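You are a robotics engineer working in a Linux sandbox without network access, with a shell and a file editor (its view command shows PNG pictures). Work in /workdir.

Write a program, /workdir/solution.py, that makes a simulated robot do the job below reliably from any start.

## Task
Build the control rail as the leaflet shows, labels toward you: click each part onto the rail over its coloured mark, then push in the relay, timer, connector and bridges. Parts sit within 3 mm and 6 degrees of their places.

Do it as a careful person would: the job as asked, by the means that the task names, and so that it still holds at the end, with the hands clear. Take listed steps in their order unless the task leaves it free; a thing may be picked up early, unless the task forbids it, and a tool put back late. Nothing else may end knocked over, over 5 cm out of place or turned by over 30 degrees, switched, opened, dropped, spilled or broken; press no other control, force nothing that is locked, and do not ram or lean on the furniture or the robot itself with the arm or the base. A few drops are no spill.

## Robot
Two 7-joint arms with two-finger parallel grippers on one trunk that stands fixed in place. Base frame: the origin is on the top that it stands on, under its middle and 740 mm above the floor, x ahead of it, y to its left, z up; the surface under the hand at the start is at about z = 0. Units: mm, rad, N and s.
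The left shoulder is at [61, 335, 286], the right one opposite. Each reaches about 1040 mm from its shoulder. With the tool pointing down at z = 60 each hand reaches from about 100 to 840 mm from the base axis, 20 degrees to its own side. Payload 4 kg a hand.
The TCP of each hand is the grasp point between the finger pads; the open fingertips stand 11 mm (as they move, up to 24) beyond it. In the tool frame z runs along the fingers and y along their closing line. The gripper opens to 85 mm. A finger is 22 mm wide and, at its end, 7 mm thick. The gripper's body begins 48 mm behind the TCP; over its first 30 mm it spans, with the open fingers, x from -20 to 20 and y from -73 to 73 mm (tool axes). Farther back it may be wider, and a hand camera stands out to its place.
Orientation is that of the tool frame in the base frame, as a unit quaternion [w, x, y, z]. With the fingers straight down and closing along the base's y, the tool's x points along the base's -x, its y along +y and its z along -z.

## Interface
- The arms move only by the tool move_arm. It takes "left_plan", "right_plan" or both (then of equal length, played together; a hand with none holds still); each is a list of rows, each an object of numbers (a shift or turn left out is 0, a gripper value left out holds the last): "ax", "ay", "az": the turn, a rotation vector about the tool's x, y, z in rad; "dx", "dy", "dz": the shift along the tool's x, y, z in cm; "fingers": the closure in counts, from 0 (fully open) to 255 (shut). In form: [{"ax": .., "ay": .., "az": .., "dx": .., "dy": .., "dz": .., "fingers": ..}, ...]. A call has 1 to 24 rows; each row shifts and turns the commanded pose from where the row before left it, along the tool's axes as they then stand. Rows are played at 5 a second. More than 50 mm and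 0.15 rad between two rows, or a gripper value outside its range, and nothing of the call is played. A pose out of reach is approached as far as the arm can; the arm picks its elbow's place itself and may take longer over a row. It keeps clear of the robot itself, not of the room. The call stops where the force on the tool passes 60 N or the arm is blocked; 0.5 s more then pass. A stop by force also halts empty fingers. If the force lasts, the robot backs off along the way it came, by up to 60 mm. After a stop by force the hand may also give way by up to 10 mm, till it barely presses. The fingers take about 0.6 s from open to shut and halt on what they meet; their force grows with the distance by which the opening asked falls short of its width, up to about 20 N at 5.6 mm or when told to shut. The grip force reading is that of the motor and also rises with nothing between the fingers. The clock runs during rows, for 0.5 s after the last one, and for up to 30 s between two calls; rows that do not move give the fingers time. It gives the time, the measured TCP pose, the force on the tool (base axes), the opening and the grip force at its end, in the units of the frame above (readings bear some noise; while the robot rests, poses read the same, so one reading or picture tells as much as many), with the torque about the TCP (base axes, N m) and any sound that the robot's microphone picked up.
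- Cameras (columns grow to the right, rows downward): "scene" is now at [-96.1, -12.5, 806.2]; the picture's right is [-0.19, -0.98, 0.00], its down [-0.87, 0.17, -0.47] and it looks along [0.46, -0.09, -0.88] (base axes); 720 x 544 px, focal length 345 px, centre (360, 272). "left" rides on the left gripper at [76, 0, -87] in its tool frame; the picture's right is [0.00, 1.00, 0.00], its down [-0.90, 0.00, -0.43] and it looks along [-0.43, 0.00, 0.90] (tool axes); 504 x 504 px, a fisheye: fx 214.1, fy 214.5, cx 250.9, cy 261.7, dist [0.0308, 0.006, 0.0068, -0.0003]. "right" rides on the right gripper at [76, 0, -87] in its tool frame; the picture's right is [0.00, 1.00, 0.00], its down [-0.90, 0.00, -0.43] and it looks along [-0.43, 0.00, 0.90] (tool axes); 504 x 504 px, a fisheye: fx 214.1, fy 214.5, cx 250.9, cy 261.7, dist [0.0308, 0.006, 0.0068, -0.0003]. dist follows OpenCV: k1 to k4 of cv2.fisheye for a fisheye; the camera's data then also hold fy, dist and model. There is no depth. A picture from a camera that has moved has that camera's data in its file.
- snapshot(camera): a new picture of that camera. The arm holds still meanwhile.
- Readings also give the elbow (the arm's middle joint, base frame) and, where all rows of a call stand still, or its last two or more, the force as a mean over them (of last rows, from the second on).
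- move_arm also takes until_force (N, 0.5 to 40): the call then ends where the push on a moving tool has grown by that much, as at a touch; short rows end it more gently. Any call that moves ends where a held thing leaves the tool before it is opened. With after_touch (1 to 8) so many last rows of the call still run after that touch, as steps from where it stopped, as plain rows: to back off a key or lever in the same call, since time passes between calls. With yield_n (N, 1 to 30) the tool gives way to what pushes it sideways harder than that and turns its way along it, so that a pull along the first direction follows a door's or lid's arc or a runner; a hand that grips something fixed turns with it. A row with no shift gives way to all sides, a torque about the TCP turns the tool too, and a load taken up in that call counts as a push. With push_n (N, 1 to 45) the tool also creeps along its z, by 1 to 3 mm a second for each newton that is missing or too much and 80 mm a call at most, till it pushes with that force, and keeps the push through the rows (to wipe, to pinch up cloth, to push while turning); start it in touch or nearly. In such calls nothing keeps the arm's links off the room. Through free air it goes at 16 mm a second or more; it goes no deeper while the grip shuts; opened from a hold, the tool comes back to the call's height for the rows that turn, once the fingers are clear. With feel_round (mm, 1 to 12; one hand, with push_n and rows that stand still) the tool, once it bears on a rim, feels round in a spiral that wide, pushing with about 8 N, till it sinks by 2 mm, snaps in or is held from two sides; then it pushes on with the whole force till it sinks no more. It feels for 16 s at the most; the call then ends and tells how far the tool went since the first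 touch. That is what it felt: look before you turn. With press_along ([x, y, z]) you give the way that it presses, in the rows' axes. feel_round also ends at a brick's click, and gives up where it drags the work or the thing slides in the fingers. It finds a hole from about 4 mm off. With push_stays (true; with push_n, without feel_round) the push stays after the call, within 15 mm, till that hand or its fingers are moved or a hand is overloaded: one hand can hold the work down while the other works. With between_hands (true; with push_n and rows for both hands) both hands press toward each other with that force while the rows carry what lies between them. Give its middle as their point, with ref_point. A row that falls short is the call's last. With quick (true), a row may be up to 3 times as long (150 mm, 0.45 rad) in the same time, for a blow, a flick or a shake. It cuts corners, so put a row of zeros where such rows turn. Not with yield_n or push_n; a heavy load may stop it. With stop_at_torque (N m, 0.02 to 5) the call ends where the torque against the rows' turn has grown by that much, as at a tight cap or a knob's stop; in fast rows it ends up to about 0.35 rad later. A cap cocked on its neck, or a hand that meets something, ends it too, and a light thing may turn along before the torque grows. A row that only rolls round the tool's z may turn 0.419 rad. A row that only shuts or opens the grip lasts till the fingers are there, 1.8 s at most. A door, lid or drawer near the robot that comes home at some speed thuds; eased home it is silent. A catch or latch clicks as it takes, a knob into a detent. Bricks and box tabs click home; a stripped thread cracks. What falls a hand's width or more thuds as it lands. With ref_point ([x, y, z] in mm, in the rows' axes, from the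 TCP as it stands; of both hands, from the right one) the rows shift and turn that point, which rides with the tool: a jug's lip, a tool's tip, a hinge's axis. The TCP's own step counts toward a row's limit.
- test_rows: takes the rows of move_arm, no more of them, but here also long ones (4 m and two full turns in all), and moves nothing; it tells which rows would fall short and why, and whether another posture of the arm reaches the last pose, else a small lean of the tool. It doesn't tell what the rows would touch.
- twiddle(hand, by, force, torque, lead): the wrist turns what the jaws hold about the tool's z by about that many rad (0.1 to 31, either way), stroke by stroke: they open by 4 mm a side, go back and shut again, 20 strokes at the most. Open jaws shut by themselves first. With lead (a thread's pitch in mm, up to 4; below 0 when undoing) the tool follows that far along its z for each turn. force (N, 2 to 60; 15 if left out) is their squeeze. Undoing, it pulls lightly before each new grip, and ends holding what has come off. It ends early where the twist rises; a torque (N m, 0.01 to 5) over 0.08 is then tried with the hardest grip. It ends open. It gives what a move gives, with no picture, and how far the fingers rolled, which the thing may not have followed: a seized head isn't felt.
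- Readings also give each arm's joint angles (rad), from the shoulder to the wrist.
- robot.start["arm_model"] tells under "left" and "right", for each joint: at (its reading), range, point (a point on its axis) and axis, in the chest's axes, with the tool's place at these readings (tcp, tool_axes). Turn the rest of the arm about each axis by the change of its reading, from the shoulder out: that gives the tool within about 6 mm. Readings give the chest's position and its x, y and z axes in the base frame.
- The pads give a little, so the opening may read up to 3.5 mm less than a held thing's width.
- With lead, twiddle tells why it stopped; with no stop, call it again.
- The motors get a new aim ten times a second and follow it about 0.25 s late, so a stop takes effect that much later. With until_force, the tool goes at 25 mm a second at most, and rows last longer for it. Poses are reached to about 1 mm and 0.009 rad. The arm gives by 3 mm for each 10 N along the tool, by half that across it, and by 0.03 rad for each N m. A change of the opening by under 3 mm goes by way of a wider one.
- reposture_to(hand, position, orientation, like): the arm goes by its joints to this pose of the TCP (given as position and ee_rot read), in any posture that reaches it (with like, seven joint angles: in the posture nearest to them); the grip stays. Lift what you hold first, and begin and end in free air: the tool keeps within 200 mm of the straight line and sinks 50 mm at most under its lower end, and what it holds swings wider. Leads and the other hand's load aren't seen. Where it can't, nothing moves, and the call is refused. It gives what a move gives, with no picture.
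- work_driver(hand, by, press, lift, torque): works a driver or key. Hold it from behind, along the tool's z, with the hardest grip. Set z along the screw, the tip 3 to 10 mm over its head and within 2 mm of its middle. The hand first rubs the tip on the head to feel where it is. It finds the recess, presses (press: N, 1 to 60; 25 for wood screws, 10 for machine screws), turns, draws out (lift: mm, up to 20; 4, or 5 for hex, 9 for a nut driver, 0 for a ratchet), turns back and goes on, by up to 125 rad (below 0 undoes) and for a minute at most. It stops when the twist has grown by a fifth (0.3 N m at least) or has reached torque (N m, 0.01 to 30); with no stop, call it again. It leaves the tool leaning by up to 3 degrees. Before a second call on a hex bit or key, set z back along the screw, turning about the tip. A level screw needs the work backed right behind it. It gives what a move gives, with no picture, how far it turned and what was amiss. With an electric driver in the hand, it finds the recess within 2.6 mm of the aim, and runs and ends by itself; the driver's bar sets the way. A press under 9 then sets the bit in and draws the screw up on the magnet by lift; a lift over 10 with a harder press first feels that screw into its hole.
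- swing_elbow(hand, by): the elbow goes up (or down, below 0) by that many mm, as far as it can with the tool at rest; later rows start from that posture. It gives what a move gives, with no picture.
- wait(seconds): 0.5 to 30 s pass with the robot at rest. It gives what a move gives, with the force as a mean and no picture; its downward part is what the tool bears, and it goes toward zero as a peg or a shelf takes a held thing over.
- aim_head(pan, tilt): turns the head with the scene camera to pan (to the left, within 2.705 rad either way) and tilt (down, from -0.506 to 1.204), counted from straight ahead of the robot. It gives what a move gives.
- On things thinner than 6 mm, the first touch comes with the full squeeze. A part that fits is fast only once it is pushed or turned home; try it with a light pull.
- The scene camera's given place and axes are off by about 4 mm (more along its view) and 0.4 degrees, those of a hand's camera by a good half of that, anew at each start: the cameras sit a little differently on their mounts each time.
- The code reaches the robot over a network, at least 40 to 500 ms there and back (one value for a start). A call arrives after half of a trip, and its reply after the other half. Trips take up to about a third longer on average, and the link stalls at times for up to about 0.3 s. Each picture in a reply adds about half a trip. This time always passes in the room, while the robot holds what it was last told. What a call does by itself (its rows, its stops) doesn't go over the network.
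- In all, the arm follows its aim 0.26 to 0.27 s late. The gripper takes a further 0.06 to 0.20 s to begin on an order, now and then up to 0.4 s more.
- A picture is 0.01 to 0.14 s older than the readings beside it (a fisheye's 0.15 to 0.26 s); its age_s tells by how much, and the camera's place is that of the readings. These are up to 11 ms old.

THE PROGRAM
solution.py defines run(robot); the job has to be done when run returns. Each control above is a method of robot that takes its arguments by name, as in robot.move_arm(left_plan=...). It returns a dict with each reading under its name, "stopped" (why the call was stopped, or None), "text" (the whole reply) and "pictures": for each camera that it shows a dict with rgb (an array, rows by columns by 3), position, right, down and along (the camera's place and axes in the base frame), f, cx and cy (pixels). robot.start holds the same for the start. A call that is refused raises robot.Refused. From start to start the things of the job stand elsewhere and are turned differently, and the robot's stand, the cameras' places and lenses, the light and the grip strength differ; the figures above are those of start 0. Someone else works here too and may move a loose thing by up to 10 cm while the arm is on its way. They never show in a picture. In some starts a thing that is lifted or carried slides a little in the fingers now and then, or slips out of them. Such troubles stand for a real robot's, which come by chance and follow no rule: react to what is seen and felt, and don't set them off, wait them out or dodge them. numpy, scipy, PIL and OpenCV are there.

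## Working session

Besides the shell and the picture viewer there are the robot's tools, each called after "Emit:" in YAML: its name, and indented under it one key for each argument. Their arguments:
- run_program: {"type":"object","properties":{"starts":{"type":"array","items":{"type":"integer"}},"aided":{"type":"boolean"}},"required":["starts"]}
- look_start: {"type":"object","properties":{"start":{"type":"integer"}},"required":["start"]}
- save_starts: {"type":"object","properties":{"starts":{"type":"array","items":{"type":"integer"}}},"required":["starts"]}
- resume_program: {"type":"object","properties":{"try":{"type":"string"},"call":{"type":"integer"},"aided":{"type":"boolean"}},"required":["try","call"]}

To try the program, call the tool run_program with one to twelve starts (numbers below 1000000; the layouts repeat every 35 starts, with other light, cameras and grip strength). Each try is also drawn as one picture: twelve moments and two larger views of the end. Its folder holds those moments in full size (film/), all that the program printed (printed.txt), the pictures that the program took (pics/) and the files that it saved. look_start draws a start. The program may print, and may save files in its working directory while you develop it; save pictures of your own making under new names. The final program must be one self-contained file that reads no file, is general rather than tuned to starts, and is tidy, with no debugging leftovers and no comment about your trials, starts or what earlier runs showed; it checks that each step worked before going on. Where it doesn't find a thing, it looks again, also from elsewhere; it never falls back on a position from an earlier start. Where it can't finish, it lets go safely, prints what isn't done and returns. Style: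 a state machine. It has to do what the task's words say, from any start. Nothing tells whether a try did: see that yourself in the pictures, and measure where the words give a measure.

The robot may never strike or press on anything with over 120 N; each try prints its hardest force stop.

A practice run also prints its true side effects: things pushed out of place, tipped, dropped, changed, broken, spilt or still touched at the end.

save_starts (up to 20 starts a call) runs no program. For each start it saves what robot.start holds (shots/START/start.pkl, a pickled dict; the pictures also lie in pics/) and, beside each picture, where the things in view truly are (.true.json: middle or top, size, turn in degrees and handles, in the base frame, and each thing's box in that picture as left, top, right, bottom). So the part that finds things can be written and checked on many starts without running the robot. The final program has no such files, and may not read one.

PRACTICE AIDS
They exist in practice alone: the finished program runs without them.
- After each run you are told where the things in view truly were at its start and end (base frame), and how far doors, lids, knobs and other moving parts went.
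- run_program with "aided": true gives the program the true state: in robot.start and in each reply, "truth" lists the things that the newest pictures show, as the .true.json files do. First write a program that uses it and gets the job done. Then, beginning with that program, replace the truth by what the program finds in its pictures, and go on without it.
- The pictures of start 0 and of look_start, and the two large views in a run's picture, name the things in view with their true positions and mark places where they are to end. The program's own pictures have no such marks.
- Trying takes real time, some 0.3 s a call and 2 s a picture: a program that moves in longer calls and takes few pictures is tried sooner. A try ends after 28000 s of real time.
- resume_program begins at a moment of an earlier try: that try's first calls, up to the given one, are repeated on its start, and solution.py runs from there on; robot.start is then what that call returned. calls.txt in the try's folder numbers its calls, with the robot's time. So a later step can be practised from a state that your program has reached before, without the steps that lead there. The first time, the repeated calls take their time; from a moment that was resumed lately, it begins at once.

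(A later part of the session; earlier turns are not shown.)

```bash
cd /workdir; cat src/g_bench.py src/j_look.py
```

```text
# ------------------------------------------------------------------- what is where on the table

SURE = .42    # the support from which a find counts
BOARD_FLOORS, TRAY_FLOORS = [(BOARD_TOP, 0), (RAIL_TOP, 0)], [(TRAY_FLOOR, TRAY_TOP), (TRAY_TOP, 0)]


def rests(kind, usual):
    """The turns in which a kind lies on a level floor: the usual ones, or the rare ones."""
    faces = [np.eye(3), rot('x', 180), rot('y', 90), rot('x', 90), rot('y', -90), rot('x', -90)]
    for i, R in enumerate(faces[:4] if kind.two_way else faces):
        flat = abs(R[2]) @ kind.shape.size < kind.shape.size.min() + 1
        if usual == (flat or i == 0 and kind not in BRIDGES):
            yaws = np.arange(0, 180 if kind.two_way and i < 2 else 360, 6 if kind.shape.radius > 28 else 10)
            yield rot('z', yaws) @ R, abs(R[2]) @ kind.shape.size / 2


def leanings(kind):
    """Turns in coarse steps all round."""
    tilts = [rot('y', a) @ rot('z', b) for a in (35, 65, 115, 145) for b in range(0, 180 if kind.two_way else 360, 45)]
    return np.concatenate([rot('z', np.arange(0, 360, 18)) @ R for R in tilts])


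def best_views(views, place, blockers=(), count=3):
    """The views that show a place best, from different sides."""
    probes = place + np.array([(0, 0, 5), (16, 16, 5), (-16, 16, 5), (16, -16, 5), (-16, -16, 5)])
    ranks = {}
    for view in views:
        rank = length(view.eye - place) + length((view.eye - place)[:2])
        hidden = (~view.shows(probes, blockers)).sum() if rank < 850 else 5
        if hidden < 3:
            ranks[view] = rank + 120 * hidden
    chosen = []
    for view in sorted(ranks, key=ranks.get):
        if all(length(view.eye - other.eye) > 25 for other in chosen):
            chosen.append(view)
    return chosen[:count]


def climb(kind, T, patches, level):
    """Tilts and shifts a part for as long as the evidence for it grows."""
    turns = Rotation.from_rotvec(np.radians(list(itertools.product((-1, 0, 1), repeat=3))))
    best = -1e9
    for size, step in ((16, 2.5), (7, 1.3)):
        tilts = Rotation.from_rotvec(size * turns.as_rotvec()).as_matrix()
        for _ in range(4):
            (better, evidence), = sweep_shape(kind.shape, kind.paint, tilts @ T[:3, :3], placed(T, kind.shape.middle),
                                              lattice(2 * step, step, 2 * step), patches, level)
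            if evidence <= best:
                break
            T, best = better, evidence
    return T


def right_way_up(kind, T, views):
    """The pose of a block that stands on one of its ends, going by the marks on its top where near views show them."""
    over = pose(kind.shape.middle, rot('x', 180)) @ pose(-kind.shape.middle)
    upright = T if T[2, 2] > 0 else T @ over
    x, y, z = kind.shape.size
    face = placed(upright, grid(spaced(2.5 - x / 2, x / 2 - 2.5, 1), spaced(2.5 - y / 2, y / 2 - 2.5, 1), z))
    mottles = []
    for view in views:
        sight = view.eye - face.mean((0, 1))
        if length(sight) ** 3 < 290 ** 2 * sight[2] and view.shows(face.reshape(-1, 3)).all():
            colours = sample(view.rgb, view.project(face)).astype(float)
            detail = colours - cv2.GaussianBlur(colours, (0, 0), 3, borderType=cv2.BORDER_REFLECT)
            mottles.append(length(detail.std((0, 1))) / length(colours.mean((0, 1))))
    return T if not mottles else upright if max(mottles) > .04 else upright @ over


class Bench:
    """The table with the board, the trays, the leaflet and the parts."""

    def __init__(self, table, board, trays, leaflet):
        self.table, self.board, self.trays, self.leaflet = table, board, trays, leaflet
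        self.tall = room_bodies(table, leaflet)
        self.loose, self.fitted = [], []
        self.leads, self.refuted = [], []    # finds that are not sure, and finds that a closer look did not bear out
        (x0, x1), (y0, y1) = table
        self.cells = grid(np.arange(x0 + 15, x1 - 15, 5.), np.arange(y0 + 15, y1 - 15, 5.), 15.)

    @property
    def fixed(self):
        return [self.board] + self.trays + self.fitted

    def round_about(self, place, but=None):
        return [thing for thing in self.fixed + self.loose if thing is not but and thing.distance(place[None])[0] < 130]

    def balance(self, view):
        """Tells a view the bare table's colour in it."""
        points = self.cells[::4, ::4].reshape(-1, 3) * (1, 1, 0)
        points = points[np.argsort(length(points - view.eye))[:900]]
        for body in [self.board, self.tall[1]] + self.trays:
            points = points[body.shape.hull.distance(local(body.pose, points)) > 12]
        points = points[view.shows(points, self.tall[1:])][:400]
        if len(points) > 15:
            view.white = np.log(np.median(sample(view.rgb, view.project(points)), 0) + 6.)
        return view

    def spots(self, views, least=.11):
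        """Places with edges or colours that no known thing accounts for, the clearest first."""
        cells = self.cells.reshape(-1, 3)
        total, weight = np.zeros(len(cells)), np.full(len(cells), .15)
        for view in views:
            if view.cells is None:
                near = np.flatnonzero(length(cells - view.eye) < min(480, 2 * view.eye[2]))
                view.cells = near[view.shows(cells[near], self.tall[1:])]
                strength, direction = ridges(view.rgb)
                strength = np.maximum(strength - .3, 0)
                maps = np.dstack([strength, strength * np.cos(2 * direction), strength * np.sin(2 * direction),
                                  np.isin(colour_names(view.rgb, view.white), range(2, DIM))]) * view.free[..., None]
                view.signs = sample(cv2.GaussianBlur(maps, (0, 0), 2), view.project(cells[view.cells]))
            signs = np.zeros((len(cells), 4), np.float32)
            signs[view.cells] = view.signs
            for thing in self.fixed + self.loose:
                covered = Thing(thing.shape.hull, thing.pose).hides(view.eye, cells[view.cells], 4)
                signs[view.cells[covered], :3 if thing in self.trays else 4] = 0
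            signs = cv2.GaussianBlur(signs.reshape(len(self.cells), -1, 4), (0, 0), 2.2).reshape(-1, 4)[view.cells]
            corners = np.maximum(signs[:, 0] - length(signs[:, 1:3]), 0)
            share = np.minimum(330 / length(cells[view.cells] - view.eye), 1.2) ** 4
            total[view.cells] += share * np.sqrt(corners + .15 * signs[:, 3] ** 2)
            weight[view.cells] += share
        level = cv2.GaussianBlur((total / weight).reshape(self.cells.shape[:2]), (0, 0), 1.8).ravel()
        known = set(self.loose)
        while level.max() > least:
            place = cells[level.argmax()]
            yield place
            level[length(cells - place) < 27] = 0
            for part in set(self.loose) - known:
                near = np.flatnonzero(level > least)
                level[near[part.distance(cells[near]) < 28]] = 0
            known = set(self.loose)

    def floors(self, place, span):
        """The heights on which a part near a place may stand, each with the height that hides it."""
        found, bare = [], True
        for thing in [self.board] + self.trays:
            outside = (abs(local(thing.pose, place) - thing.shape.middle) - thing.shape.size / 2)[:2].max()
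            bare &= outside > -span
            if outside < 0:
                found += BOARD_FLOORS if thing is self.board else TRAY_FLOORS
        if abs(local(self.board.pose, place)[1]) < 20 and (BOARD_TOP, 0) in found:
            tops = {round(part.corners[:, 2].max()) for part in self.fitted if length((part.middle - place)[:2]) < 25}
            found += [(height, 0) for height in tops | {SEAT}]
        return [(0., 0.)] * bool(bare) + found

    def appraise(self, kind, T, views, patches, level, freedom, others):
        """Fits a part to the views; gives it with the evidence for it, or None if it cannot be so."""
        T, support = fit(kind.shape, T, views, others, freedom, (4, 2.5))
        if kind in BLOCKS and abs(T[2, 2]) > .9:
            T = right_way_up(kind, T, views)
        part = Part(kind, T)
        skin = placed(T, kind.shape.skin)
        room = gap_to(skin, np.zeros(len(skin)), self.fixed, skin[:, 2].min())
        room = gap_to(skin, np.full(len(skin), -12.), MAST + self.tall, room)
        colour = colour_match(kind, T, views, others)
        if not -3 < room < 3 or support < .3 or colour < (-.2 if kind.colour in ('plain', 'dark') else .25):
            return None
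        (_, score), = sweep_shape(kind.shape, kind.paint, T[None, :3, :3], part.middle, lattice(1, 1), patches, level)
        part.score, part.support = score * (.5 + support) * (1 if freedom is ON_PLANE else .9), support
        return part

    def identify(self, place, views, kinds, thorough=False, but=None):
        """The part of one of these kinds that the views show best near a place, or None."""
        others = self.round_about(place, but)
        patches = [Patch(view, place + UP * 5, 70) for view in views]
        for patch, tray in itertools.product(patches, self.trays):
            if tray.distance(place[None])[0] < 50:
                patch.discount(tray)
        present = np.mean([patch.colour_areas() for patch in patches], 0) > 25
        guesses = []
        for kind in kinds:
            if present[COLOURS.index('blue' if kind is SUPPLY and not thorough else kind.colour)]:
                shifts = lattice(12 if but else 8 + .55 * kind.shape.radius, 2.3)
                lying = [*rests(kind, True), *(rests(kind, False) if thorough else ())]
                for (floor, level), (turns, height) in itertools.product(self.floors(place, 25), lying):
                    middle = (*place[:2], floor + height)
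                    found = sweep_shape(kind.shape, kind.paint, turns, middle, shifts, patches, level, 2)
                    guesses += [(evidence, kind, T, level) for T, evidence in found]
        guesses.sort(key=lambda guess: -guess[0])
        guesses = [guess for guess in guesses if guess[0] > max(10, .5 * guesses[0][0])]
        parts = [self.appraise(kind, T, views, patches, level, ON_PLANE, others) for _, kind, T, level in guesses[:6]]
        if thorough and guesses:
            _, kind, T, _ = guesses[0]
            middle = placed(T, kind.shape.middle)
            level = max(level for _, level in self.floors(middle, 0))
            starts = sweep_shape(kind.shape, kind.paint, leanings(kind), middle, lattice(8, 2.6, 8), patches, level, 5)
            for T in [T for T, _ in starts] + [T for _, other, T, _ in guesses[:3] if other is kind]:
                better = climb(kind, T, patches, level)
                parts.append(self.appraise(kind, better, views, patches, level, ANY_WAY, others))
        return max(filter(None, parts), key=lambda part: part.score, default=None)

    def confirm(self, part, views):
        """Tells whether the views show a loose part about where it was, and corrects its pose."""
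        others = self.round_about(part.middle, part)
        patches = [Patch(view, part.middle, 70) for view in views]
        level = max(level for _, level in self.floors(part.middle, 0))
        turns = rot('z', np.arange(-12, 13, 4)) @ part.pose[:3, :3]
        (near, _), = sweep_shape(part.shape, part.kind.paint, turns, part.middle, lattice(8, 1.3), patches, level)
        guesses = [part.pose, near] + [near @ pose(R=rot('z', 180))] * (not part.kind.two_way)
        finds = [self.appraise(part.kind, T, views, patches, level, ON_PLANE, others) for T in guesses]
        if not any(found and found.support > .52 for found in finds):
            finds.append(self.identify(part.middle, views, [part.kind], but=part))
        best = max(filter(None, finds), key=lambda found: found.score, default=None)
        if best is None or best.support < SURE - .04 or best.score < 20:
            return False
        part.pose, part.score, part.support = best.pose, best.score, best.support
        return True

    def follow_board(self, views, held=()):
        """Tells whether the views show the board, and corrects its pose."""
        reach = (8, 5, 2.5, 2)
        T, support = fit(BOARD, self.board.pose, views, [*self.fitted, *self.loose, *held], reach=reach)
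        guesses = [find_board(view) for view in views if support < .5]
        finds = [fit(BOARD, guess, views, held, reach=reach) for guess in guesses if guess is not None]
        T, support = max(finds + [(T, support)], key=lambda found: found[1])
        if support > .45:
            for part in self.fitted:
                part.pose = T @ inv(self.board.pose) @ part.pose
            self.board.pose = T
        return support > .45

    def review(self, views):
        """Brings what is known up to date with new views, where they show it."""
        seen = best_views(views, self.board.middle, self.tall[1:])
        if seen:
            self.follow_board(seen)
        for tray in self.trays:
            seen = best_views(views, tray.middle, self.tall[1:])
            T, support = fit(tray.shape, tray.pose, seen, self.loose, reach=(8, 5, 2.5))
            if len(seen) > 1 and support < .45:
                T, support = find_tray(tray.shape, tray.pose, seen, 110, 30)
            tray.pose = T if support > .45 else tray.pose
        for part in self.loose + self.leads:
            seen = best_views(views, part.middle, self.tall[1:])
            if len(seen) > 1 and (part in self.leads or not self.confirm(part, seen)):
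                (self.leads if part in self.leads else self.loose).remove(part)

    def missing(self):
        """The kinds of the kit's parts that are not accounted for."""
        return list(Counter(KIT) - Counter(part.kind for part in self.loose + self.fitted))

    def faint_spots(self, views):
        return self.spots(views, .06)

    def pockets(self, _):
        return [placed(tray.pose, (x, y, 15)) for tray in self.trays for x, y, _, _ in POCKETS[TRAYS.index(tray.shape)]]

    def tops(self, _):
        return [p for thing in [self.board] + self.trays for p in placed(thing.pose, grid(*(
            spaced(a, b, 36) for a, b in thing.shape.bounds.T[:2]), 15).reshape(-1, 3))]

    def find_parts(self, views, rounds):
        """Adds the missing parts that the views show. Each round names places, kinds and thoroughness."""
        for places, kinds, thorough in rounds:
            for place in places(views) if set(kinds) & set(self.missing()) else ():
                wanted = [kind for kind in self.missing() if kind in kinds]
                if not wanted:
                    break
                seen = best_views(views, place, self.tall[1:])
                if seen and all(part.distance(place[None])[0] > 6 for part in self.loose):
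                    part = self.identify(place, seen, wanted, thorough=thorough)
                    if part and not thorough and (part.support < .52 or part.kind in BRIDGES and part.middle[2] > 6):
                        part = self.identify(part.middle, best_views(views, part.middle, self.tall[1:]) or seen, wanted,
                                             thorough=part.kind in BRIDGES) or part
                    if part and self.doubts(part) < (3 if part.support > SURE + .08 else 2):
                        self.admit(part)

    def doubts(self, part):
        """How often the same find was not borne out."""
        return sum(other.kind is part.kind and length(other.middle - part.middle) < 6 for other in self.refuted)

    def refute(self, part):
        """Notes that a find was not borne out, and tells how often that was so."""
        self.refuted.append(Part(part.kind, part.pose))
        return self.doubts(part)

    def admit(self, part):
        """Takes up a find in place of weaker ones in the same space; a weak one is only a lead."""
        sure = bool(part.support > SURE and part.score > 25)
        skin = placed(part.pose, part.shape.skin)
        rivals = [other for other in self.loose + self.leads
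                  if other.distance(skin).min() < -3 or length(other.middle - part.middle) < 8]
        if all((sure, part.score) > (other in self.loose, other.score) for other in rivals):
            self.loose = [other for other in self.loose if other not in rivals] + [part] * sure
            self.leads = [other for other in self.leads if other not in rivals] + [part] * (not sure)


# -------------------------------------------------------------------------------------- looking

class Lookout:
    """Takes the hands' cameras to where they are needed, and measures with them."""

    def __init__(self, rig, bench):
        self.rig, self.bench = rig, bench
        self.field = None    # a view with open fingers, to tell what a camera would see

    def look(self, arm):
        return self.bench.balance(self.rig.look(arm))

    def visit(self, arm, T):
        """The view from a tool pose, or None if the arm cannot get there."""
        try:
            if arm.gap < 80:
                self.rig.grip(arm, 85)
            self.rig.travel(arm, T)
            self.rig.rest(arm)
        except Setback:
            return None
        return self.look(arm)

    def calibrate(self, arm, twist):
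        """Finds how an arm's camera sits, by looking at the board from three sides. Gives the views, or none."""
        board, views = self.bench.board, []
        side = heading(board.middle - arm.shoulder) + twist
        for turn in (90, 180, 270)[::1 if arm.joints[6] * arm.signs[6] > 0 else -1]:
            poses = [facing_down(board.pose[:3, 3] + UP * 112, side + turn + more) @ pose((-back, 0, 0))
                     for more in (0, 25, -25, 50, -50) for back in (45, 10, -40)]
            tries = (self.visit(arm, T) for T in poses if self.rig.best_posture(arm, T, hand_balls(85), 20))
            views += itertools.islice(filter(None, itertools.islice(tries, 3)), 1)
        guesses = [T for T in map(find_board, views) if T is not None]
        if len(views) < 2 or not guesses:
            return []
        guess = pose(np.mean(guesses, 0)[:3, 3], Rotation.from_matrix(np.array(guesses)[:, :3, :3]).mean().as_matrix())
        mount, T, support = max((calibrate(views, start) for start in (guess, board.pose)), key=lambda found: found[2])
        if support < .68:
            return []
        arm.mount, board.pose, self.field = mount, T, views[0]
        for view in views:
            view.pose = view.given @ mount
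        return views

    def viewpoints(self, cells, height, wanted, shift):
        """Arms with tool poses from which each of the cells is seen often enough."""
        rig, field = self.rig, self.field
        camera = inv(field.tool) @ field.given
        blockers = rig.room[1:] + MAST + [arm.column for arm in rig.arms]
        lo, hi = cells.min(0) - 70 + shift, cells.max(0) + 100
        options = []
        for eye in grid(np.arange(lo[0], hi[0], 80), np.arange(lo[1], hi[1], 80), height - CAMERA[2]).reshape(-1, 3):
            near = np.flatnonzero(length(cells - eye) < 1.4 * eye[2])
            for body in blockers:
                near = near[~body.hides(eye, cells[near])]
            for arm, turn in itertools.product(rig.arms, (90, 180, 270)):
                T = facing_down(eye, heading(eye - arm.shoulder) + turn) @ pose(-CAMERA)
                if len(near) and 200 < length((T[:3, 3] - arm.shoulder)[:2]) < 680:
                    covered = near[sample(field.free, field.project(cells[near], T @ camera)) > 0]
                    worth = (1 if turn == 180 else .85) * (.7 if eye[1] * np.sign(arm.shoulder[1]) < -30 else 1)
                    options.append((arm, T, covered, worth * (1.3 - .3 * length(cells[covered] - eye) / eye[2])))
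        chosen, lacking = [], np.full(len(cells), wanted)
        while options:
            gains = [worth @ lacking[covered] for _, _, covered, worth in options]
            if max(gains) < 3:
                break
            arm, T, covered, _ = options.pop(int(np.argmax(gains)))
            if rig.best_posture(arm, T, hand_balls(85), 25):
                lacking[covered] = np.maximum(lacking[covered] - 1, 0)
                chosen.append((arm, T))
                options = [option for option in options if length((option[1] @ camera - T @ camera)[:3, 3]) > 50]
        return chosen

    def scan(self, place, radius, height, wanted=2, shift=0.):
        """Views of the table within a radius of a place."""
        cells = self.bench.cells[3::7, 3::7] if radius > 100 else self.bench.cells[::3, ::3]
        cells = cells[(length((cells - place)[..., :2]) < radius) & (cells[..., 0] > -95)]
        for body in self.rig.room + MAST + [arm.column for arm in self.rig.arms]:
            cells = cells[body.distance(cells) > 5]
        views, plan = [], self.viewpoints(cells, height, wanted, shift) if len(cells) else []
        for arm in self.rig.arms[::-1]:
            poses = [T for other, T in plan if other is arm]
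            while poses:
                ways = [abs(self.rig.best_posture(arm, T, hand_balls(85))[0] - arm.joints).max() for T in poses]
                views.append(self.visit(arm, poses.pop(int(np.argmin(ways)))))
        return list(filter(None, views))

    def find_load(self, arm, view):
        """The held part in the tool frame as a view shows it, which is only across the line of sight."""
        part, (x, y, z) = arm.held, arm.tool[:3, :3].T
        across = unit(np.cross(y, part.middle - view.eye))
        freedom = np.array([[*across, 0, 0, 0], [*y, 0, 0, 0], [0, 0, 0, *y]])
        turns = Rotation.from_rotvec(np.outer(np.radians(np.arange(-36, 37, 3)), y)).as_matrix() @ part.pose[:3, :3]
        (slid, _), = sweep_shape(part.shape, part.kind.paint, turns, part.middle, lattice(12, 1.)[:, :2] @ (x, z),
                                 [Patch(view, part.middle, 70)])
        finds = [fit(part.shape, T, [view], self.bench.fitted, freedom, (3, 2), .3) for T in (part.pose, slid)]
        T, support = finds[finds[1][1] > finds[0][1] + .08]
        seen = Part(part.kind, inv(arm.tool) @ T)
        seen.support = support
        return seen
```

```bash
cd /workdir; cat src/b_parts.py src/e_search.py; cat dev/mk.sh dev/shim.py
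```

```text
# ------------------------------------------------------------------------------- the kit's parts

BOARD_TOP, RAIL_TOP, FOOT = 11.7, 19.4, 5.7
SEAT = RAIL_TOP - FOOT
TRAY_TOP, TRAY_FLOOR = 16., 4.
COLOURS = ['plain', 'dark', 'red', 'orange', 'yellow', 'green', 'teal', 'blue']


def footed(width, span, top):
    """A body on the two feet that reach round the rail."""
    return [box(width, span, FOOT, top), box(width, (18.6, span / 2), 0, FOOT), box(width, (-span / 2, -18.6), 0, FOOT)]


def pocketed(width, span, floor, top, x, y):
    """A footed body with a pocket, x wide, between the limits y."""
    return footed(width, span, floor) + [
        box(width, (-span / 2, y[0]), floor, top), box(width, (y[1], span / 2), floor, top),
        box((-width / 2, -x / 2), y, floor, top), box((x / 2, width / 2), y, floor, top)]


def circles(xs, ys, z, radius=3.2):
    """The borders of screw heads or other round marks."""
    ring = [(radius * math.cos(a), radius * math.sin(a)) for a in np.arange(7) * np.pi / 3]
    return [((x + a[0], y + a[1], z), (x + b[0], y + b[1], z)) for x in xs for y in ys for a, b in zip(ring, ring[1:])]


class Kind:
    """A kind of part. holds are the boxes that may be gripped; to fit it, the first one is gripped along y.

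    paint lists boxes within which it has another colour; lines are the borders of its prints."""

    def __init__(self, name, colour, boxes, holds, paint=(), lines=(), step=3., two_way=True):
        self.name, self.colour, self.two_way = name, colour, two_way
        self.shape = Shape(boxes, lines, step)
        self.holds = [np.array(h, float) for h in holds]
        self.paint = np.full(len(self.shape.skin), COLOURS.index(colour))
        for other, region in paint:
            self.paint[Shape([region], step=0).distance(self.shape.skin) < 0] = COLOURS.index(other)
        self.twins = [np.eye(4), pose(R=rot('z', 180))][:1 + two_way]


def socket(name, colour):
    return Kind(name, colour, pocketed(21.8, 55.8, 20, 27.8, 16.8, (-14.9, 14.9)), [box(22, 56, 2, 28)],
                [('plain', box(16, y, 27, 29)) for y in ((-25, -19), (19, 25))], circles((-5, 5), (-22, 22), 27.8))


def terminal(name, colour, paint=(), lines=outline(4.6, 4.6, 45.8)):
    labels = [('plain', box(10, y, 30, 32)) for y in ((-25, -18.5), (18.5, 25))]
    return Kind(name, colour, footed(11.9, 51.8, 31) + [box(11.9, 36, 31, 45.8)],
                [box(12, 36, 31, 46), box(12, 52, 2, 31)], labels + list(paint),
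                lines + circles([0], (-11.5, 11.5), 45.8))


def plug(name, colour, x, y, z, marks, lines):
    return Kind(name, colour, [box(x - .7, y - .7, .1, z - .4)], [box(x, y, 0, z)],
                [('dark', box(mx, my, z - 1, z)) for mx, my in marks], lines, step=2.)


def bridge(name, colour):
    pins = [box((x - 1.7, x + 1.7), 2.4, 1.5, 11.3) for x in (-6.2, 6.2)]
    return Kind(name, colour, [box(22.3, 8.4, 11.3, 26.7)] + pins, [box(23, 9, 11, 27), box(17, 8, 0, 27)],
                [('plain', box(30, 30, 0, 11.2))], step=2.)


SUPPLY = Kind('power supply', 'plain', pocketed(39.6, 55.9, 47, 55.9, 24.8, (-21.5, -10.6)), [box(40, 56, 6, 56)],
              [('blue', box(34, (-4, 24), 55, 57))], outline(34, (-4, 24), 55.9), step=4., two_way=False)
TOGGLE = box(13.4, (-13.9, -7.5), 55.8, 62.3)
BREAKER = Kind('breaker', 'plain', footed(17.8, 55.9, 39.6) + [box(17.8, 35.8, 39.6, 55.8), TOGGLE],
               [box(18, 36, 40, 56), box(18, 56, 2, 40)], [('dark', box(14, (-14, -7), 56, 63))],
               circles([0], (-23, 23), 39.6), two_way=False)
BLACK_SOCKET, TEAL_SOCKET = socket('black socket', 'dark'), socket('teal socket', 'teal')
GREY, BLUE = terminal('grey terminal', 'plain'), terminal('blue terminal', 'blue')
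GREEN = terminal('green terminal', 'green', [('yellow', box(13, 13, 15, 47))], outline(11.9, 13, 45.8)[::2])
END_STOP = Kind('end stop', 'dark', footed(9.7, 45.8, 21.2) + [box(9.7, 29.6, 21.2, 37.5)],
                [box(10, 30, 21, 38), box(10, 46, 2, 21)], lines=circles([0], [0], 37.5))
RELAY = plug('relay', 'orange', 16, 29, 36, [(7, 12)], outline(7, 12, 35.6))
TIMER = plug('timer', 'yellow', 16, 29, 36, [(6, 9)], circles([0], [0], 36.2, 5))
CONNECTOR = plug('connector', 'green', 24, 10, 26, [], circles((-7.5, 0, 7.5), [0], 25.6, 1.8))
RED_BRIDGE, BLUE_BRIDGE = bridge('red bridge', 'red'), bridge('blue bridge', 'blue')
SOCKETS, BLOCKS, BRIDGES = (BLACK_SOCKET, TEAL_SOCKET), (RELAY, TIMER, CONNECTOR), (RED_BRIDGE, BLUE_BRIDGE)

# The leaflet's steps: the rail's parts from the left, then each plug with its hosts and its seat in them.
ON_RAIL = [SUPPLY, BREAKER, BLACK_SOCKET, TEAL_SOCKET] + 4 * [GREY] + 2 * [BLUE] + 2 * [GREEN] + [END_STOP]
PLUGS = [(RELAY, (2,), (0, 0, 20)), (TIMER, (3,), (0, 0, 20)), (CONNECTOR, (0,), (0, -16.05, 47)),
         (RED_BRIDGE, (4, 5), (0, 0, 35)), (RED_BRIDGE, (6, 7), (0, 0, 35)), (BLUE_BRIDGE, (8, 9), (0, 0, 35))]
KIT = ON_RAIL + [kind for kind, _, _ in PLUGS]
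KINDS = list(dict.fromkeys(KIT))
VIVID = [kind for kind in KINDS if kind.paint.max() > 1]
WIDTHS = np.array([np.ptp(kind.holds[0][:, 0]) for kind in ON_RAIL])
MARKS = np.cumsum(WIDTHS + .4) - (WIDTHS + .4) / 2 - (WIDTHS + .4).sum() / 2


def board_shape():
    """The board with its rail, its own end stop and its marks, about the middle of the marks."""
    lines = []
    borders = [-106.1, 106.1] + [MARKS[i] - WIDTHS[i] / 2 - .2 for i in (2, 3, 4, 8, 10, 12)]
    for s in (-1, 1):
        lines += [((u - w / 2 + 2, s * 39.45, BOARD_TOP), (u + w / 2 - 2, s * 39.45, BOARD_TOP))
                  for u, w in zip(MARKS, WIDTHS)]
        lines += [((u, s * y, BOARD_TOP), (u, s * (y + 4), BOARD_TOP)) for u in borders for y in (22, 26, 30, 34)]
    rail = [box((-131.9, 126.9), y, RAIL_TOP - 1, RAIL_TOP) for y in ((12.5, 17.55), (-17.55, -12.5))]
    stop = [box((-116.8, -107.1), 45.6, RAIL_TOP, 34.8), box((-116.8, -107.1), 29.6, 34.8, 51)]
    return Shape([box((-152.4, 146.7), 119.55, 0, BOARD_TOP)] + rail + stop, lines, 6.)


def tray_shape(pockets):
    """A tray with pockets, each given by its middle and its size."""
    holes = sorted((x - w / 2, x + w / 2, y - d / 2, y + d / 2) for x, y, w, d in pockets)
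    levels = sorted({-105, 105} | {y for hole in holes for y in hole[2:]})
    boxes = [box(200, 210, 0, TRAY_FLOOR)]
    for band in zip(levels, levels[1:]):
        walls = [-100] + [x for hole in holes if hole[2] < np.mean(band) < hole[3] for x in hole[:2]] + [100]
        boxes += [box(span, band, TRAY_FLOOR, TRAY_TOP) for span in zip(walls[::2], walls[1::2])]
    return Shape(boxes, step=6.)


BOARD = board_shape()
POCKETS = [[(x, y, 13, 53) for x in (-72, -36, 0, 36) for y in (67.3, -18.5)] + [(72, 67.3, 11, 47)]
           + [(x, -85.5, 17, 5) for x in (-60, 0, 60)],
           [(x, 44.5, w, 57) for x, w in ((-70, 41), (-12, 23), (30, 23), (69.5, 19))]
           + [(-60, -50, 17, 30), (0, -50, 17, 30), (60, -50, 25, 11)]]
TRAYS = [tray_shape(pockets) for pockets in POCKETS]


class Part(Thing):
    """A part of the kit. score is the evidence for it in the pictures, support the share of its edges that was seen."""

    def __init__(self, kind, T):
        super().__init__(kind.shape, T)
        self.kind, self.score, self.support = kind, 0., 0.
        self.step = None    # the leaflet's step in which it was fitted


# ------------------------------------------------------------------------- searching in pictures

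HUES = np.radians([-5, -47, -84, -140, 177, 125])    # of COLOURS[2:], in the plane of log R/G and log B/G
CHROMAS = np.array([.33, .33, .33, .2, .2, .2])      # the least for each hue; grey in the shade looks brown
CHANCE = .3                                          # the support that an edge finds by chance
DIM, UNSEEN = len(COLOURS), len(COLOURS) + 1
AGREEMENT = np.array([    # rows: the expected colour; columns: the seen one, then dim and unseen
    [.05, -.4, -1, -1, -1, -1, -1, -1, 0, 0],
    [-.6, .7, -1, -1, -1, -1, -1, -1, .1, 0],
    [-.7, -.3, 1, -.6, -1, -1, -1, -1, -.6, 0],
    [-.7, -.3, -.3, 1, -.3, -1, -1, -1, -.6, 0],
    [-.7, -.3, -1, -.3, 1, -.3, -1, -1, -.6, 0],
    [-.7, -.3, -1, -1, -.2, 1, -.5, -1, -.6, 0],
    [-.7, -.3, -1, -1, -1, -.5, 1, -.6, -.6, 0],
    [-.7, -.3, -1, -1, -1, -1, -.6, 1, -.6, 0]], np.float32)


def colour_names(rgb, white):
    """Each pixel's number in COLOURS, or DIM; white is the logarithm of the table's colour."""
    r, g, b = (np.log(rgb[..., k].astype(np.float32) + 6) - float(white[k]) for k in range(3))
    names = np.select([r + g + b < -3, r + g + b < -1.8], [COLOURS.index('dark'), DIM], COLOURS.index('plain'))
    chroma = np.hypot(r - g, b - g)
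    tinted = chroma > CHROMAS.min()
    hue = np.cos(np.arctan2(b - g, r - g)[tinted][:, None] - HUES).argmax(1)
    names[tinted] = np.where(chroma[tinted] > CHROMAS[hue], 2 + hue, names[tinted])
    return names


def ridges(rgb):
    """The strength (0 to 1) of the thin edges in a picture, and the direction of their normals."""
    image = cv2.GaussianBlur(rgb.astype(np.float32), (0, 0), .7)
    gx, gy = cv2.Sobel(image, -1, 1, 0, scale=3 / 16), cv2.Sobel(image, -1, 0, 1, scale=3 / 16)
    xx, xy, yy = (np.einsum('ijk,ijk->ij', a, b) for a, b in ((gx, gx), (gx, gy), (gy, gy)))
    direction = .5 * np.arctan2(2 * xy, xx - yy)
    slope = np.sqrt(.5 * (xx + yy + np.hypot(2 * xy, xx - yy)))
    rows, columns = np.indices(slope.shape, np.float32)
    c, s = np.cos(direction), np.sin(direction)
    beside = np.maximum(*(cv2.remap(slope, columns + k * c, rows + k * s, cv2.INTER_LINEAR) for k in (-1, 1)))
    strength = np.maximum(slope / (length(image) + 50) - .012, 0) * (slope >= beside)
    return strength / (strength + .035), direction


class Patch:
    """A view's surroundings of a place, at about a pixel a mm, as maps of edges and of colours."""

    def __init__(self, view, centre, radius):
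        self.view, self.centre = view, centre
        self.zoom = min(1., length(centre - view.eye) / view.focal[0])
        self.size = int(2.4 * radius * self.zoom * view.focal[0] / length(centre - view.eye)) + 20
        self.corner = (view.project(centre) * self.zoom - self.size / 2).round()
        crop = np.c_[self.zoom * np.eye(2), -self.corner]
        image = view.rgb if self.zoom > .8 else cv2.GaussianBlur(view.rgb, (0, 0), .3 / self.zoom)
        rgb, free = (cv2.warpAffine(a, crop, (self.size, self.size)) for a in (image, view.free))
        strength, direction = ridges(rgb)
        self.edges = np.zeros((8, self.size, self.size), np.float32)
        for k in range(8):
            own = strength * np.clip(2 * np.cos(2 * direction - k * np.pi / 4) - .85, 0, 1)
            near = cv2.dilate(own, cv2.getStructuringElement(cv2.MORPH_CROSS, (3, 3)))
            self.edges[k] = np.maximum(np.maximum(own, .85 * near), .45 * cv2.dilate(near, np.ones((3, 3)))) - CHANCE
        self.edges *= free
        self.names = np.where(free, colour_names(rgb, view.white), UNSEEN)
        self.colours = AGREEMENT.take(self.names, axis=1)

    def colour_areas(self):
        """How many of the pixels near its middle agree with each colour."""
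        inner = slice(self.size // 3, -self.size // 3)
        return (self.colours[:, inner, inner] > 0).sum((1, 2))

    def discount(self, tray):
        """Takes away the evidence that an empty tray gives."""
        _, pixels, normals = self.view.edges_of(tray.shape, tray.pose)
        reach = normals[:, ::-1] * (1, -1) * 3.5
        strokes = ((pixels * self.zoom - self.corner)[:, None] + np.stack([-reach, reach], 1)).round().astype(np.int32)
        for k, layer in enumerate(self.edges):
            known = np.zeros(layer.shape, np.uint8)
            parallel = abs(normals @ (math.cos(k * np.pi / 8), math.sin(k * np.pi / 8))) > .85
            cv2.polylines(known, strokes[parallel], False, 1, 2)
            layer[(known > 0) & (layer > 0)] *= .15
        known = np.zeros(self.names.shape, np.uint8)
        for x, y, w, d in POCKETS[TRAYS.index(tray.shape)]:
            rim = placed(tray.pose, [a for a, _ in outline(w + 2, d + 2, TRAY_TOP)] + np.array((x, y, 0)))
            cv2.fillConvexPoly(known, (self.view.project(rim) * self.zoom - self.corner).round().astype(np.int32), 1)
        self.colours[:2, (known > 0) & np.isin(self.names, (1, DIM))] *= .1

    def _gather(self, maps, layer, places, level, weights, owner, count, moves):
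        """For each owner and move, the weighted sum of the maps' values at the moved places."""
        low = places[:, 2] < level - 1
        if low.any():
            maps, layer = np.concatenate([maps, np.maximum(maps - .25, 0)]), layer + len(maps) * low
        border = abs(moves).max()
        pixels = self.view.project(places) * self.zoom - self.corner
        columns, rows = np.clip(pixels.round(), border, self.size - 1 - border).astype(int).T
        starts, offsets = ((layer * self.size + rows) * self.size + columns)[:, None], moves @ (1, self.size)
        ends, weights = np.searchsorted(owner, np.arange(count + 1)), weights.astype(np.float32)
        return np.array([weights[a:b] @ maps.take(starts[a:b] + offsets) for a, b in zip(ends, ends[1:])])

    def scores(self, shape, paint, poses, shifts, level):
        """The evidence for a shape at each pose, moved by each shift. What lies below level may be hidden."""
        view, R, origins = self.view, poses[:, :3, :3], poses[:, :3, 3]
        moves = ((view.project(self.centre + shifts) - view.project(self.centre)) * self.zoom).round().astype(int)
        eyes = np.einsum('ni,nij->nj', view.eye - origins, R)[:, None]
        stride = 2 if len(poses) > 1 else 1

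        def in_sight(points):
            owner, index = np.nonzero(~shape.hides(eyes, points[::stride], -.12))
            return owner, index * stride, np.einsum('nij,nj->ni', R[owner], points[index * stride]) + origins[owner]

        owner, index, places = in_sight(shape.points)
        along = view.project(places + np.einsum('nij,nj->ni', R[owner], shape.tangents[index])) - view.project(places)
        layer = (np.arctan2(along[:, 0], -along[:, 1]) * 8 / np.pi).round().astype(int) % 8
        weights = length(along) * length(places - view.eye) / view.focal[0] * shape.step
        total = self._gather(self.edges, layer, places, level, weights, owner, len(poses), moves)
        if paint is not None:
            owner, index, places = in_sight(shape.skin)
            facing = np.einsum('ni,ni->n', unit(eyes[owner, 0] - shape.skin[index]), shape.normals[index])
            weights = np.maximum(facing, 0) * shape.step ** 2 * .6
            total += self._gather(self.colours, paint[index], places, level, weights, owner, len(poses), moves)
        return total * stride


def sweep_shape(shape, paint, turns, middles, shifts, patches, level=-9., count=1):
    """The best poses of a shape among all turns about given middles and all shifts, with their evidence."""
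    poses = np.tile(np.eye(4), (len(turns), 1, 1))
    poses[:, :3, :3], poses[:, :3, 3] = turns, middles - turns @ shape.middle
    scores = sum(patch.scores(shape, paint, poses, shifts, level) for patch in patches) / len(patches)
    found = []
    for _ in range(count):
        i, j = np.unravel_index(scores.argmax(), scores.shape)
        found.append((pose(shifts[j]) @ poses[i], float(scores[i, j])))
        scores[np.einsum('nij,ij->n', turns, turns[i]) > 2.8] = -1e9
    return found


def lattice(span, step, height=0.):
    """Shifts within a level disc, on as many levels as the height allows."""
    def ticks(limit):
        return step * np.arange(-int(limit / step), int(limit / step) + 1)

    shifts = np.concatenate([grid(ticks(span), ticks(span), z).reshape(-1, 3) for z in ticks(height)])
    return shifts[length(shifts[:, :2]) <= span + 1]


def colour_match(kind, T, views, blockers=()):
    """How well the pictures' colours agree with a part's, from -1 to 1."""
    shape, total, area = kind.shape, 0., 1e-6
    for view in views:
        eye = local(T, view.eye)
        facing = (unit(eye - shape.skin) * shape.normals).sum(1)
        index = np.flatnonzero((facing > .1) & ~shape.hides(eye, shape.skin, -.12))
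        index = index[view.shows(placed(T, shape.skin[index]), blockers)]
        seen = colour_names(sample(view.rgb, view.project(placed(T, shape.skin[index]))), view.white)
        total += facing[index] @ AGREEMENT[kind.paint[index], seen]
        area += facing[index].sum()
    return total / area
#!/bin/bash
# mk.sh [dev|final] [resume file]
cd /workdir
if [ "$1" = final ]; then cat src/[a-y]_*.py > solution.py; else cat src/[a-y]_*.py dev/shim.py $EXTRA > solution.py; fi
if [ -n "$2" ]; then sed -i "s#^RESUME=None#RESUME='$2'#" solution.py; fi
python -c "import ast;ast.parse(open('/workdir/solution.py').read())" && python -m pyflakes solution.py 2>/dev/null


# ---- dev shim
import pickle, os, time, traceback
np.set_printoptions(precision=2,suppress=True,linewidth=200)
LOG=open('log.txt','w',buffering=1); ST=dict(n=0,v=0,state='',job=None,truth=None)
def note(r):
    return ' | '.join(l for l in r['text'].split('\n') if not l.startswith(('time','left_','right_','chest','head','left joints','right joints')))
def log(*a): print(*a,file=LOG)
class Rb:
    def __init__(s,r): s.r=r; s.start=r.start; s.Refused=r.Refused
    def __getattr__(s,k):
        def f(**kw):
            try: r=getattr(s.r,k)(**kw)
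            except s.Refused as e: log('   REFUSED',k,kw.get('hand'),np.round(kw.get('position',0)),e,np.array(kw.get('like',0)),'from',ST['job'].rig.reading.get(kw.get('hand','left')+'_joint angles')); raise
            ST['n']+=1
            if r.get('truth'): ST['truth']=r['truth']
            if k!='snapshot':
                h=kw.get('hand') or ('left' if 'left_plan' in kw else 'right'); rows=kw.get(h+'_plan')
                d='' if not rows else '%dx[%s]'%(len(rows),' '.join('%.1f'%(10*sum(x.get(c,0) for x in rows)) for c in('dx','dy','dz')))+(' f%d'%rows[0]['fingers'] if 'fingers' in rows[0] else '')
                log('   %d %.0fs'%(ST['n'],r['time']),k[:4],h[0],d,{a:b for a,b in kw.items() if a not in('hand','position','like','orientation',h+'_plan')} or '',np.array(r[h+'_position']),'F',np.array(r[h+'_force']),'g',r[h+'_finger_gap'],r[h+'_grip_force'],note(r)[:160])
            return r
        return f
def dump(t): return dict(kind=t.kind.name,pose=t.pose,score=t.score,support=t.support,step=t.step)
def state_of(j):
    b=j.bench
    return dict(table=b.table,leaflet=b.leaflet,board=b.board.pose,trays=[(TRAYS.index(t.shape),t.pose) for t in b.trays],loose=[dump(p) for p in b.loose],fitted=[dump(p) for p in b.fitted],leads=[dump(p) for p in b.leads],
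        arms={a.name:dict(mount=a.mount,load=a.load and dump(a.load),seen=a.seen and dump(a.seen),width=a.width,tool=a.tool,joints=a.joints,gap=a.gap) for a in j.rig.arms},arm=j.arm and j.arm.name,lost_at=j.lost_at,snaps=j.rig.snaps-j.rig.pops)
_look=Rig.look
def look(s,arm):
    v=_look(s,arm); j=ST['job']; ST['v']+=1
    log('   view',ST['v'],arm.name)
    pickle.dump(dict(jpg=cv2.imencode('.png',v.rgb)[1],given=v.given,pose=v.pose,focal=v.focal,centre=v.centre,lens=v.lens,tool=v.tool,gap=v.gap,arm=arm.name,other=v.bodies[-1].centres,other_r=v.bodies[-1].radii,truth=ST['truth'],state=ST['state'],job=state_of(j),call=ST['n']),open('v%03d.pkl'%ST['v'],'wb'))
    return v
Rig.look=look
def load_state(j,d):
    K={k.name:k for k in KINDS}
    def mk(x):
        p=Part(K[x['kind']],x['pose']); p.score,p.support,p.step=x['score'],x['support'],x['step']; return p
    b=j.bench=Bench(d['table'],Thing(BOARD,d['board']),[Thing(TRAYS[k],T) for k,T in d['trays']],d['leaflet'])
    b.loose,b.fitted,b.leads=[[mk(x) for x in d[k]] for k in('loose','fitted','leads')]
    j.rig.room=b.tall; j.lookout,j.planner=Lookout(j.rig,b),Planner(j.rig,b); j.lost_at=d['lost_at']; j.rig.snaps=d.get('snaps',sum(p.kind not in BRIDGES for p in b.fitted))
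    for a in j.rig.arms:
        x=d['arms'][a.name]; a.mount=x['mount']; a.load=x['load'] and mk(x['load']); a.width=x['width']; a.seen=x['seen'] and mk(x['seen'])
        if d['arm']==a.name: j.arm=a
def true_near(kind,P):
    c=[t for t in ST['truth'] or [] if t['name'].split()[-1]==kind.name.split()[-1] and 'centre' in t]
    return min(c,key=lambda t:length(np.array(t['centre'])-P),default=None)
_fl=Lookout.find_load
def fl(s,arm,view):
    r=_fl(s,arm,view); ac=unit(np.cross((0,1,0),arm.load.middle-CAMERA)); t=true_near(r.kind,arm.held.middle)
    log('   HELD',r.kind.name,ST['state'],'v',ST['v'],'across %.1f rot %.1f slip %.1f/%.1f sup %.2f'%((r.middle-arm.load.middle)@ac,np.degrees(offset(arm.load.pose,r.pose)[1][1]),slip(r,arm.load),slip(r,arm.seen) if arm.seen else -1,r.support),
        t and 'true %s tilt %s'%((local(arm.tool,t['centre'])-arm.load.middle).round(1),t.get('tilt')))
    return r
Lookout.find_load=fl
_press=Job.press
def press(s,T):
    n=s.rig.snaps; r=_press(s,T); log('   PRESS',s.arm.load.kind.name,s.arm.name,r,'snap',s.rig.snaps-n,'pops',s.rig.pops,(s.bench.board.pose[:3,:3].T@(s.arm.tool-T)[:3,3]).round(1)); return r
Job.press=press
_verify=Job.verify
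def verify(s):
    p=s.bench.fitted[-1]; a=local(s.bench.board.pose,p.pose[:3,3]); r=_verify(s); b=local(s.bench.board.pose,p.pose[:3,3]); m=MARKS[p.step] if p.step<13 else a[0]; t=true_near(p.kind,p.middle)
    log('   FIT',p.kind.name,'tool %.1f seen %.1f'%(a[0]-m,b[0]-m),t and 'true %s'%(local(p.pose,t['centre'])-p.shape.middle).round(1)); return r
verify.__name__='verify'; Job.verify=verify
RESUME=None
def run(robot):
    t0=time.process_time(); rb=Rb(robot)
    if RESUME:
        d=pickle.load(open(RESUME,'rb')); rb.start=dict(robot.start); rb.start.setdefault('arm_model',d['arm_model'])
    j=ST['job']=Job(rb); state=j.find_room
    if RESUME:
        load_state(j,d); j.lookout.field=d['field']; state=getattr(j,d['next']); ST['n']=d['call']
    while state:
        ST['state']=state.__name__
        log(state.__name__, KIT[j.step].name if j.bench and j.step<19 else '','cpu %.0f'%(time.process_time()-t0))
        if state.__name__=='grasp':
            p=j.pick; log('   PICK',p.part.middle.round(),'up %.0f'%lean_of(p.part.pose[:3,2]),p.arm.name,p.purpose,'tip',placed(p.grip.tool,(0,0,tip_reach(p.grip.width))).round(1),'w',p.grip.width,p.grip.opening,'lean %.0f'%lean_of(-p.reach.tool[:3,2]),'cost %.1f'%p.cost,'seen %.2f %.0f'%(p.part.support,p.part.score))
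        if state.__name__ in('plan','carry','hand_over','set_down','search'):
            try: pickle.dump(dict(state_of(j),next=state.__name__,call=ST['n'],arm_model=rb.start['arm_model'],field=None),open('s%04d.pkl'%ST['n'],'wb'))
            except Exception as e: log('nosave',e)
        try: state=state()
        except Setback as e: ST['sb']=ST.get('sb',0)+1; ST['sb']<9 and print('%s %d: %s'%(ST['state'],ST['n'],str(e)[:48])); log('SETBACK',e); state=j.recover
        except Exception:
            tb=traceback.format_exc(); print('BUG',ST['n'],tb[-600:]); log('BUG',tb); state=j.recover; ST['bugs']=ST.get('bugs',0)+1
            if ST['bugs']>4: break
        if RESUME and j.lookout.field is None and not any(a.load for a in j.rig.arms) and j.rig.arms[0].gap>80: j.lookout.field=_look(j.rig,j.rig.arms[0])
    print('sim %.0f s, cpu %.0f s, calls %d, views %d'%(j.rig.reading['time'],time.process_time()-t0,ST['n'],ST['v']))
```

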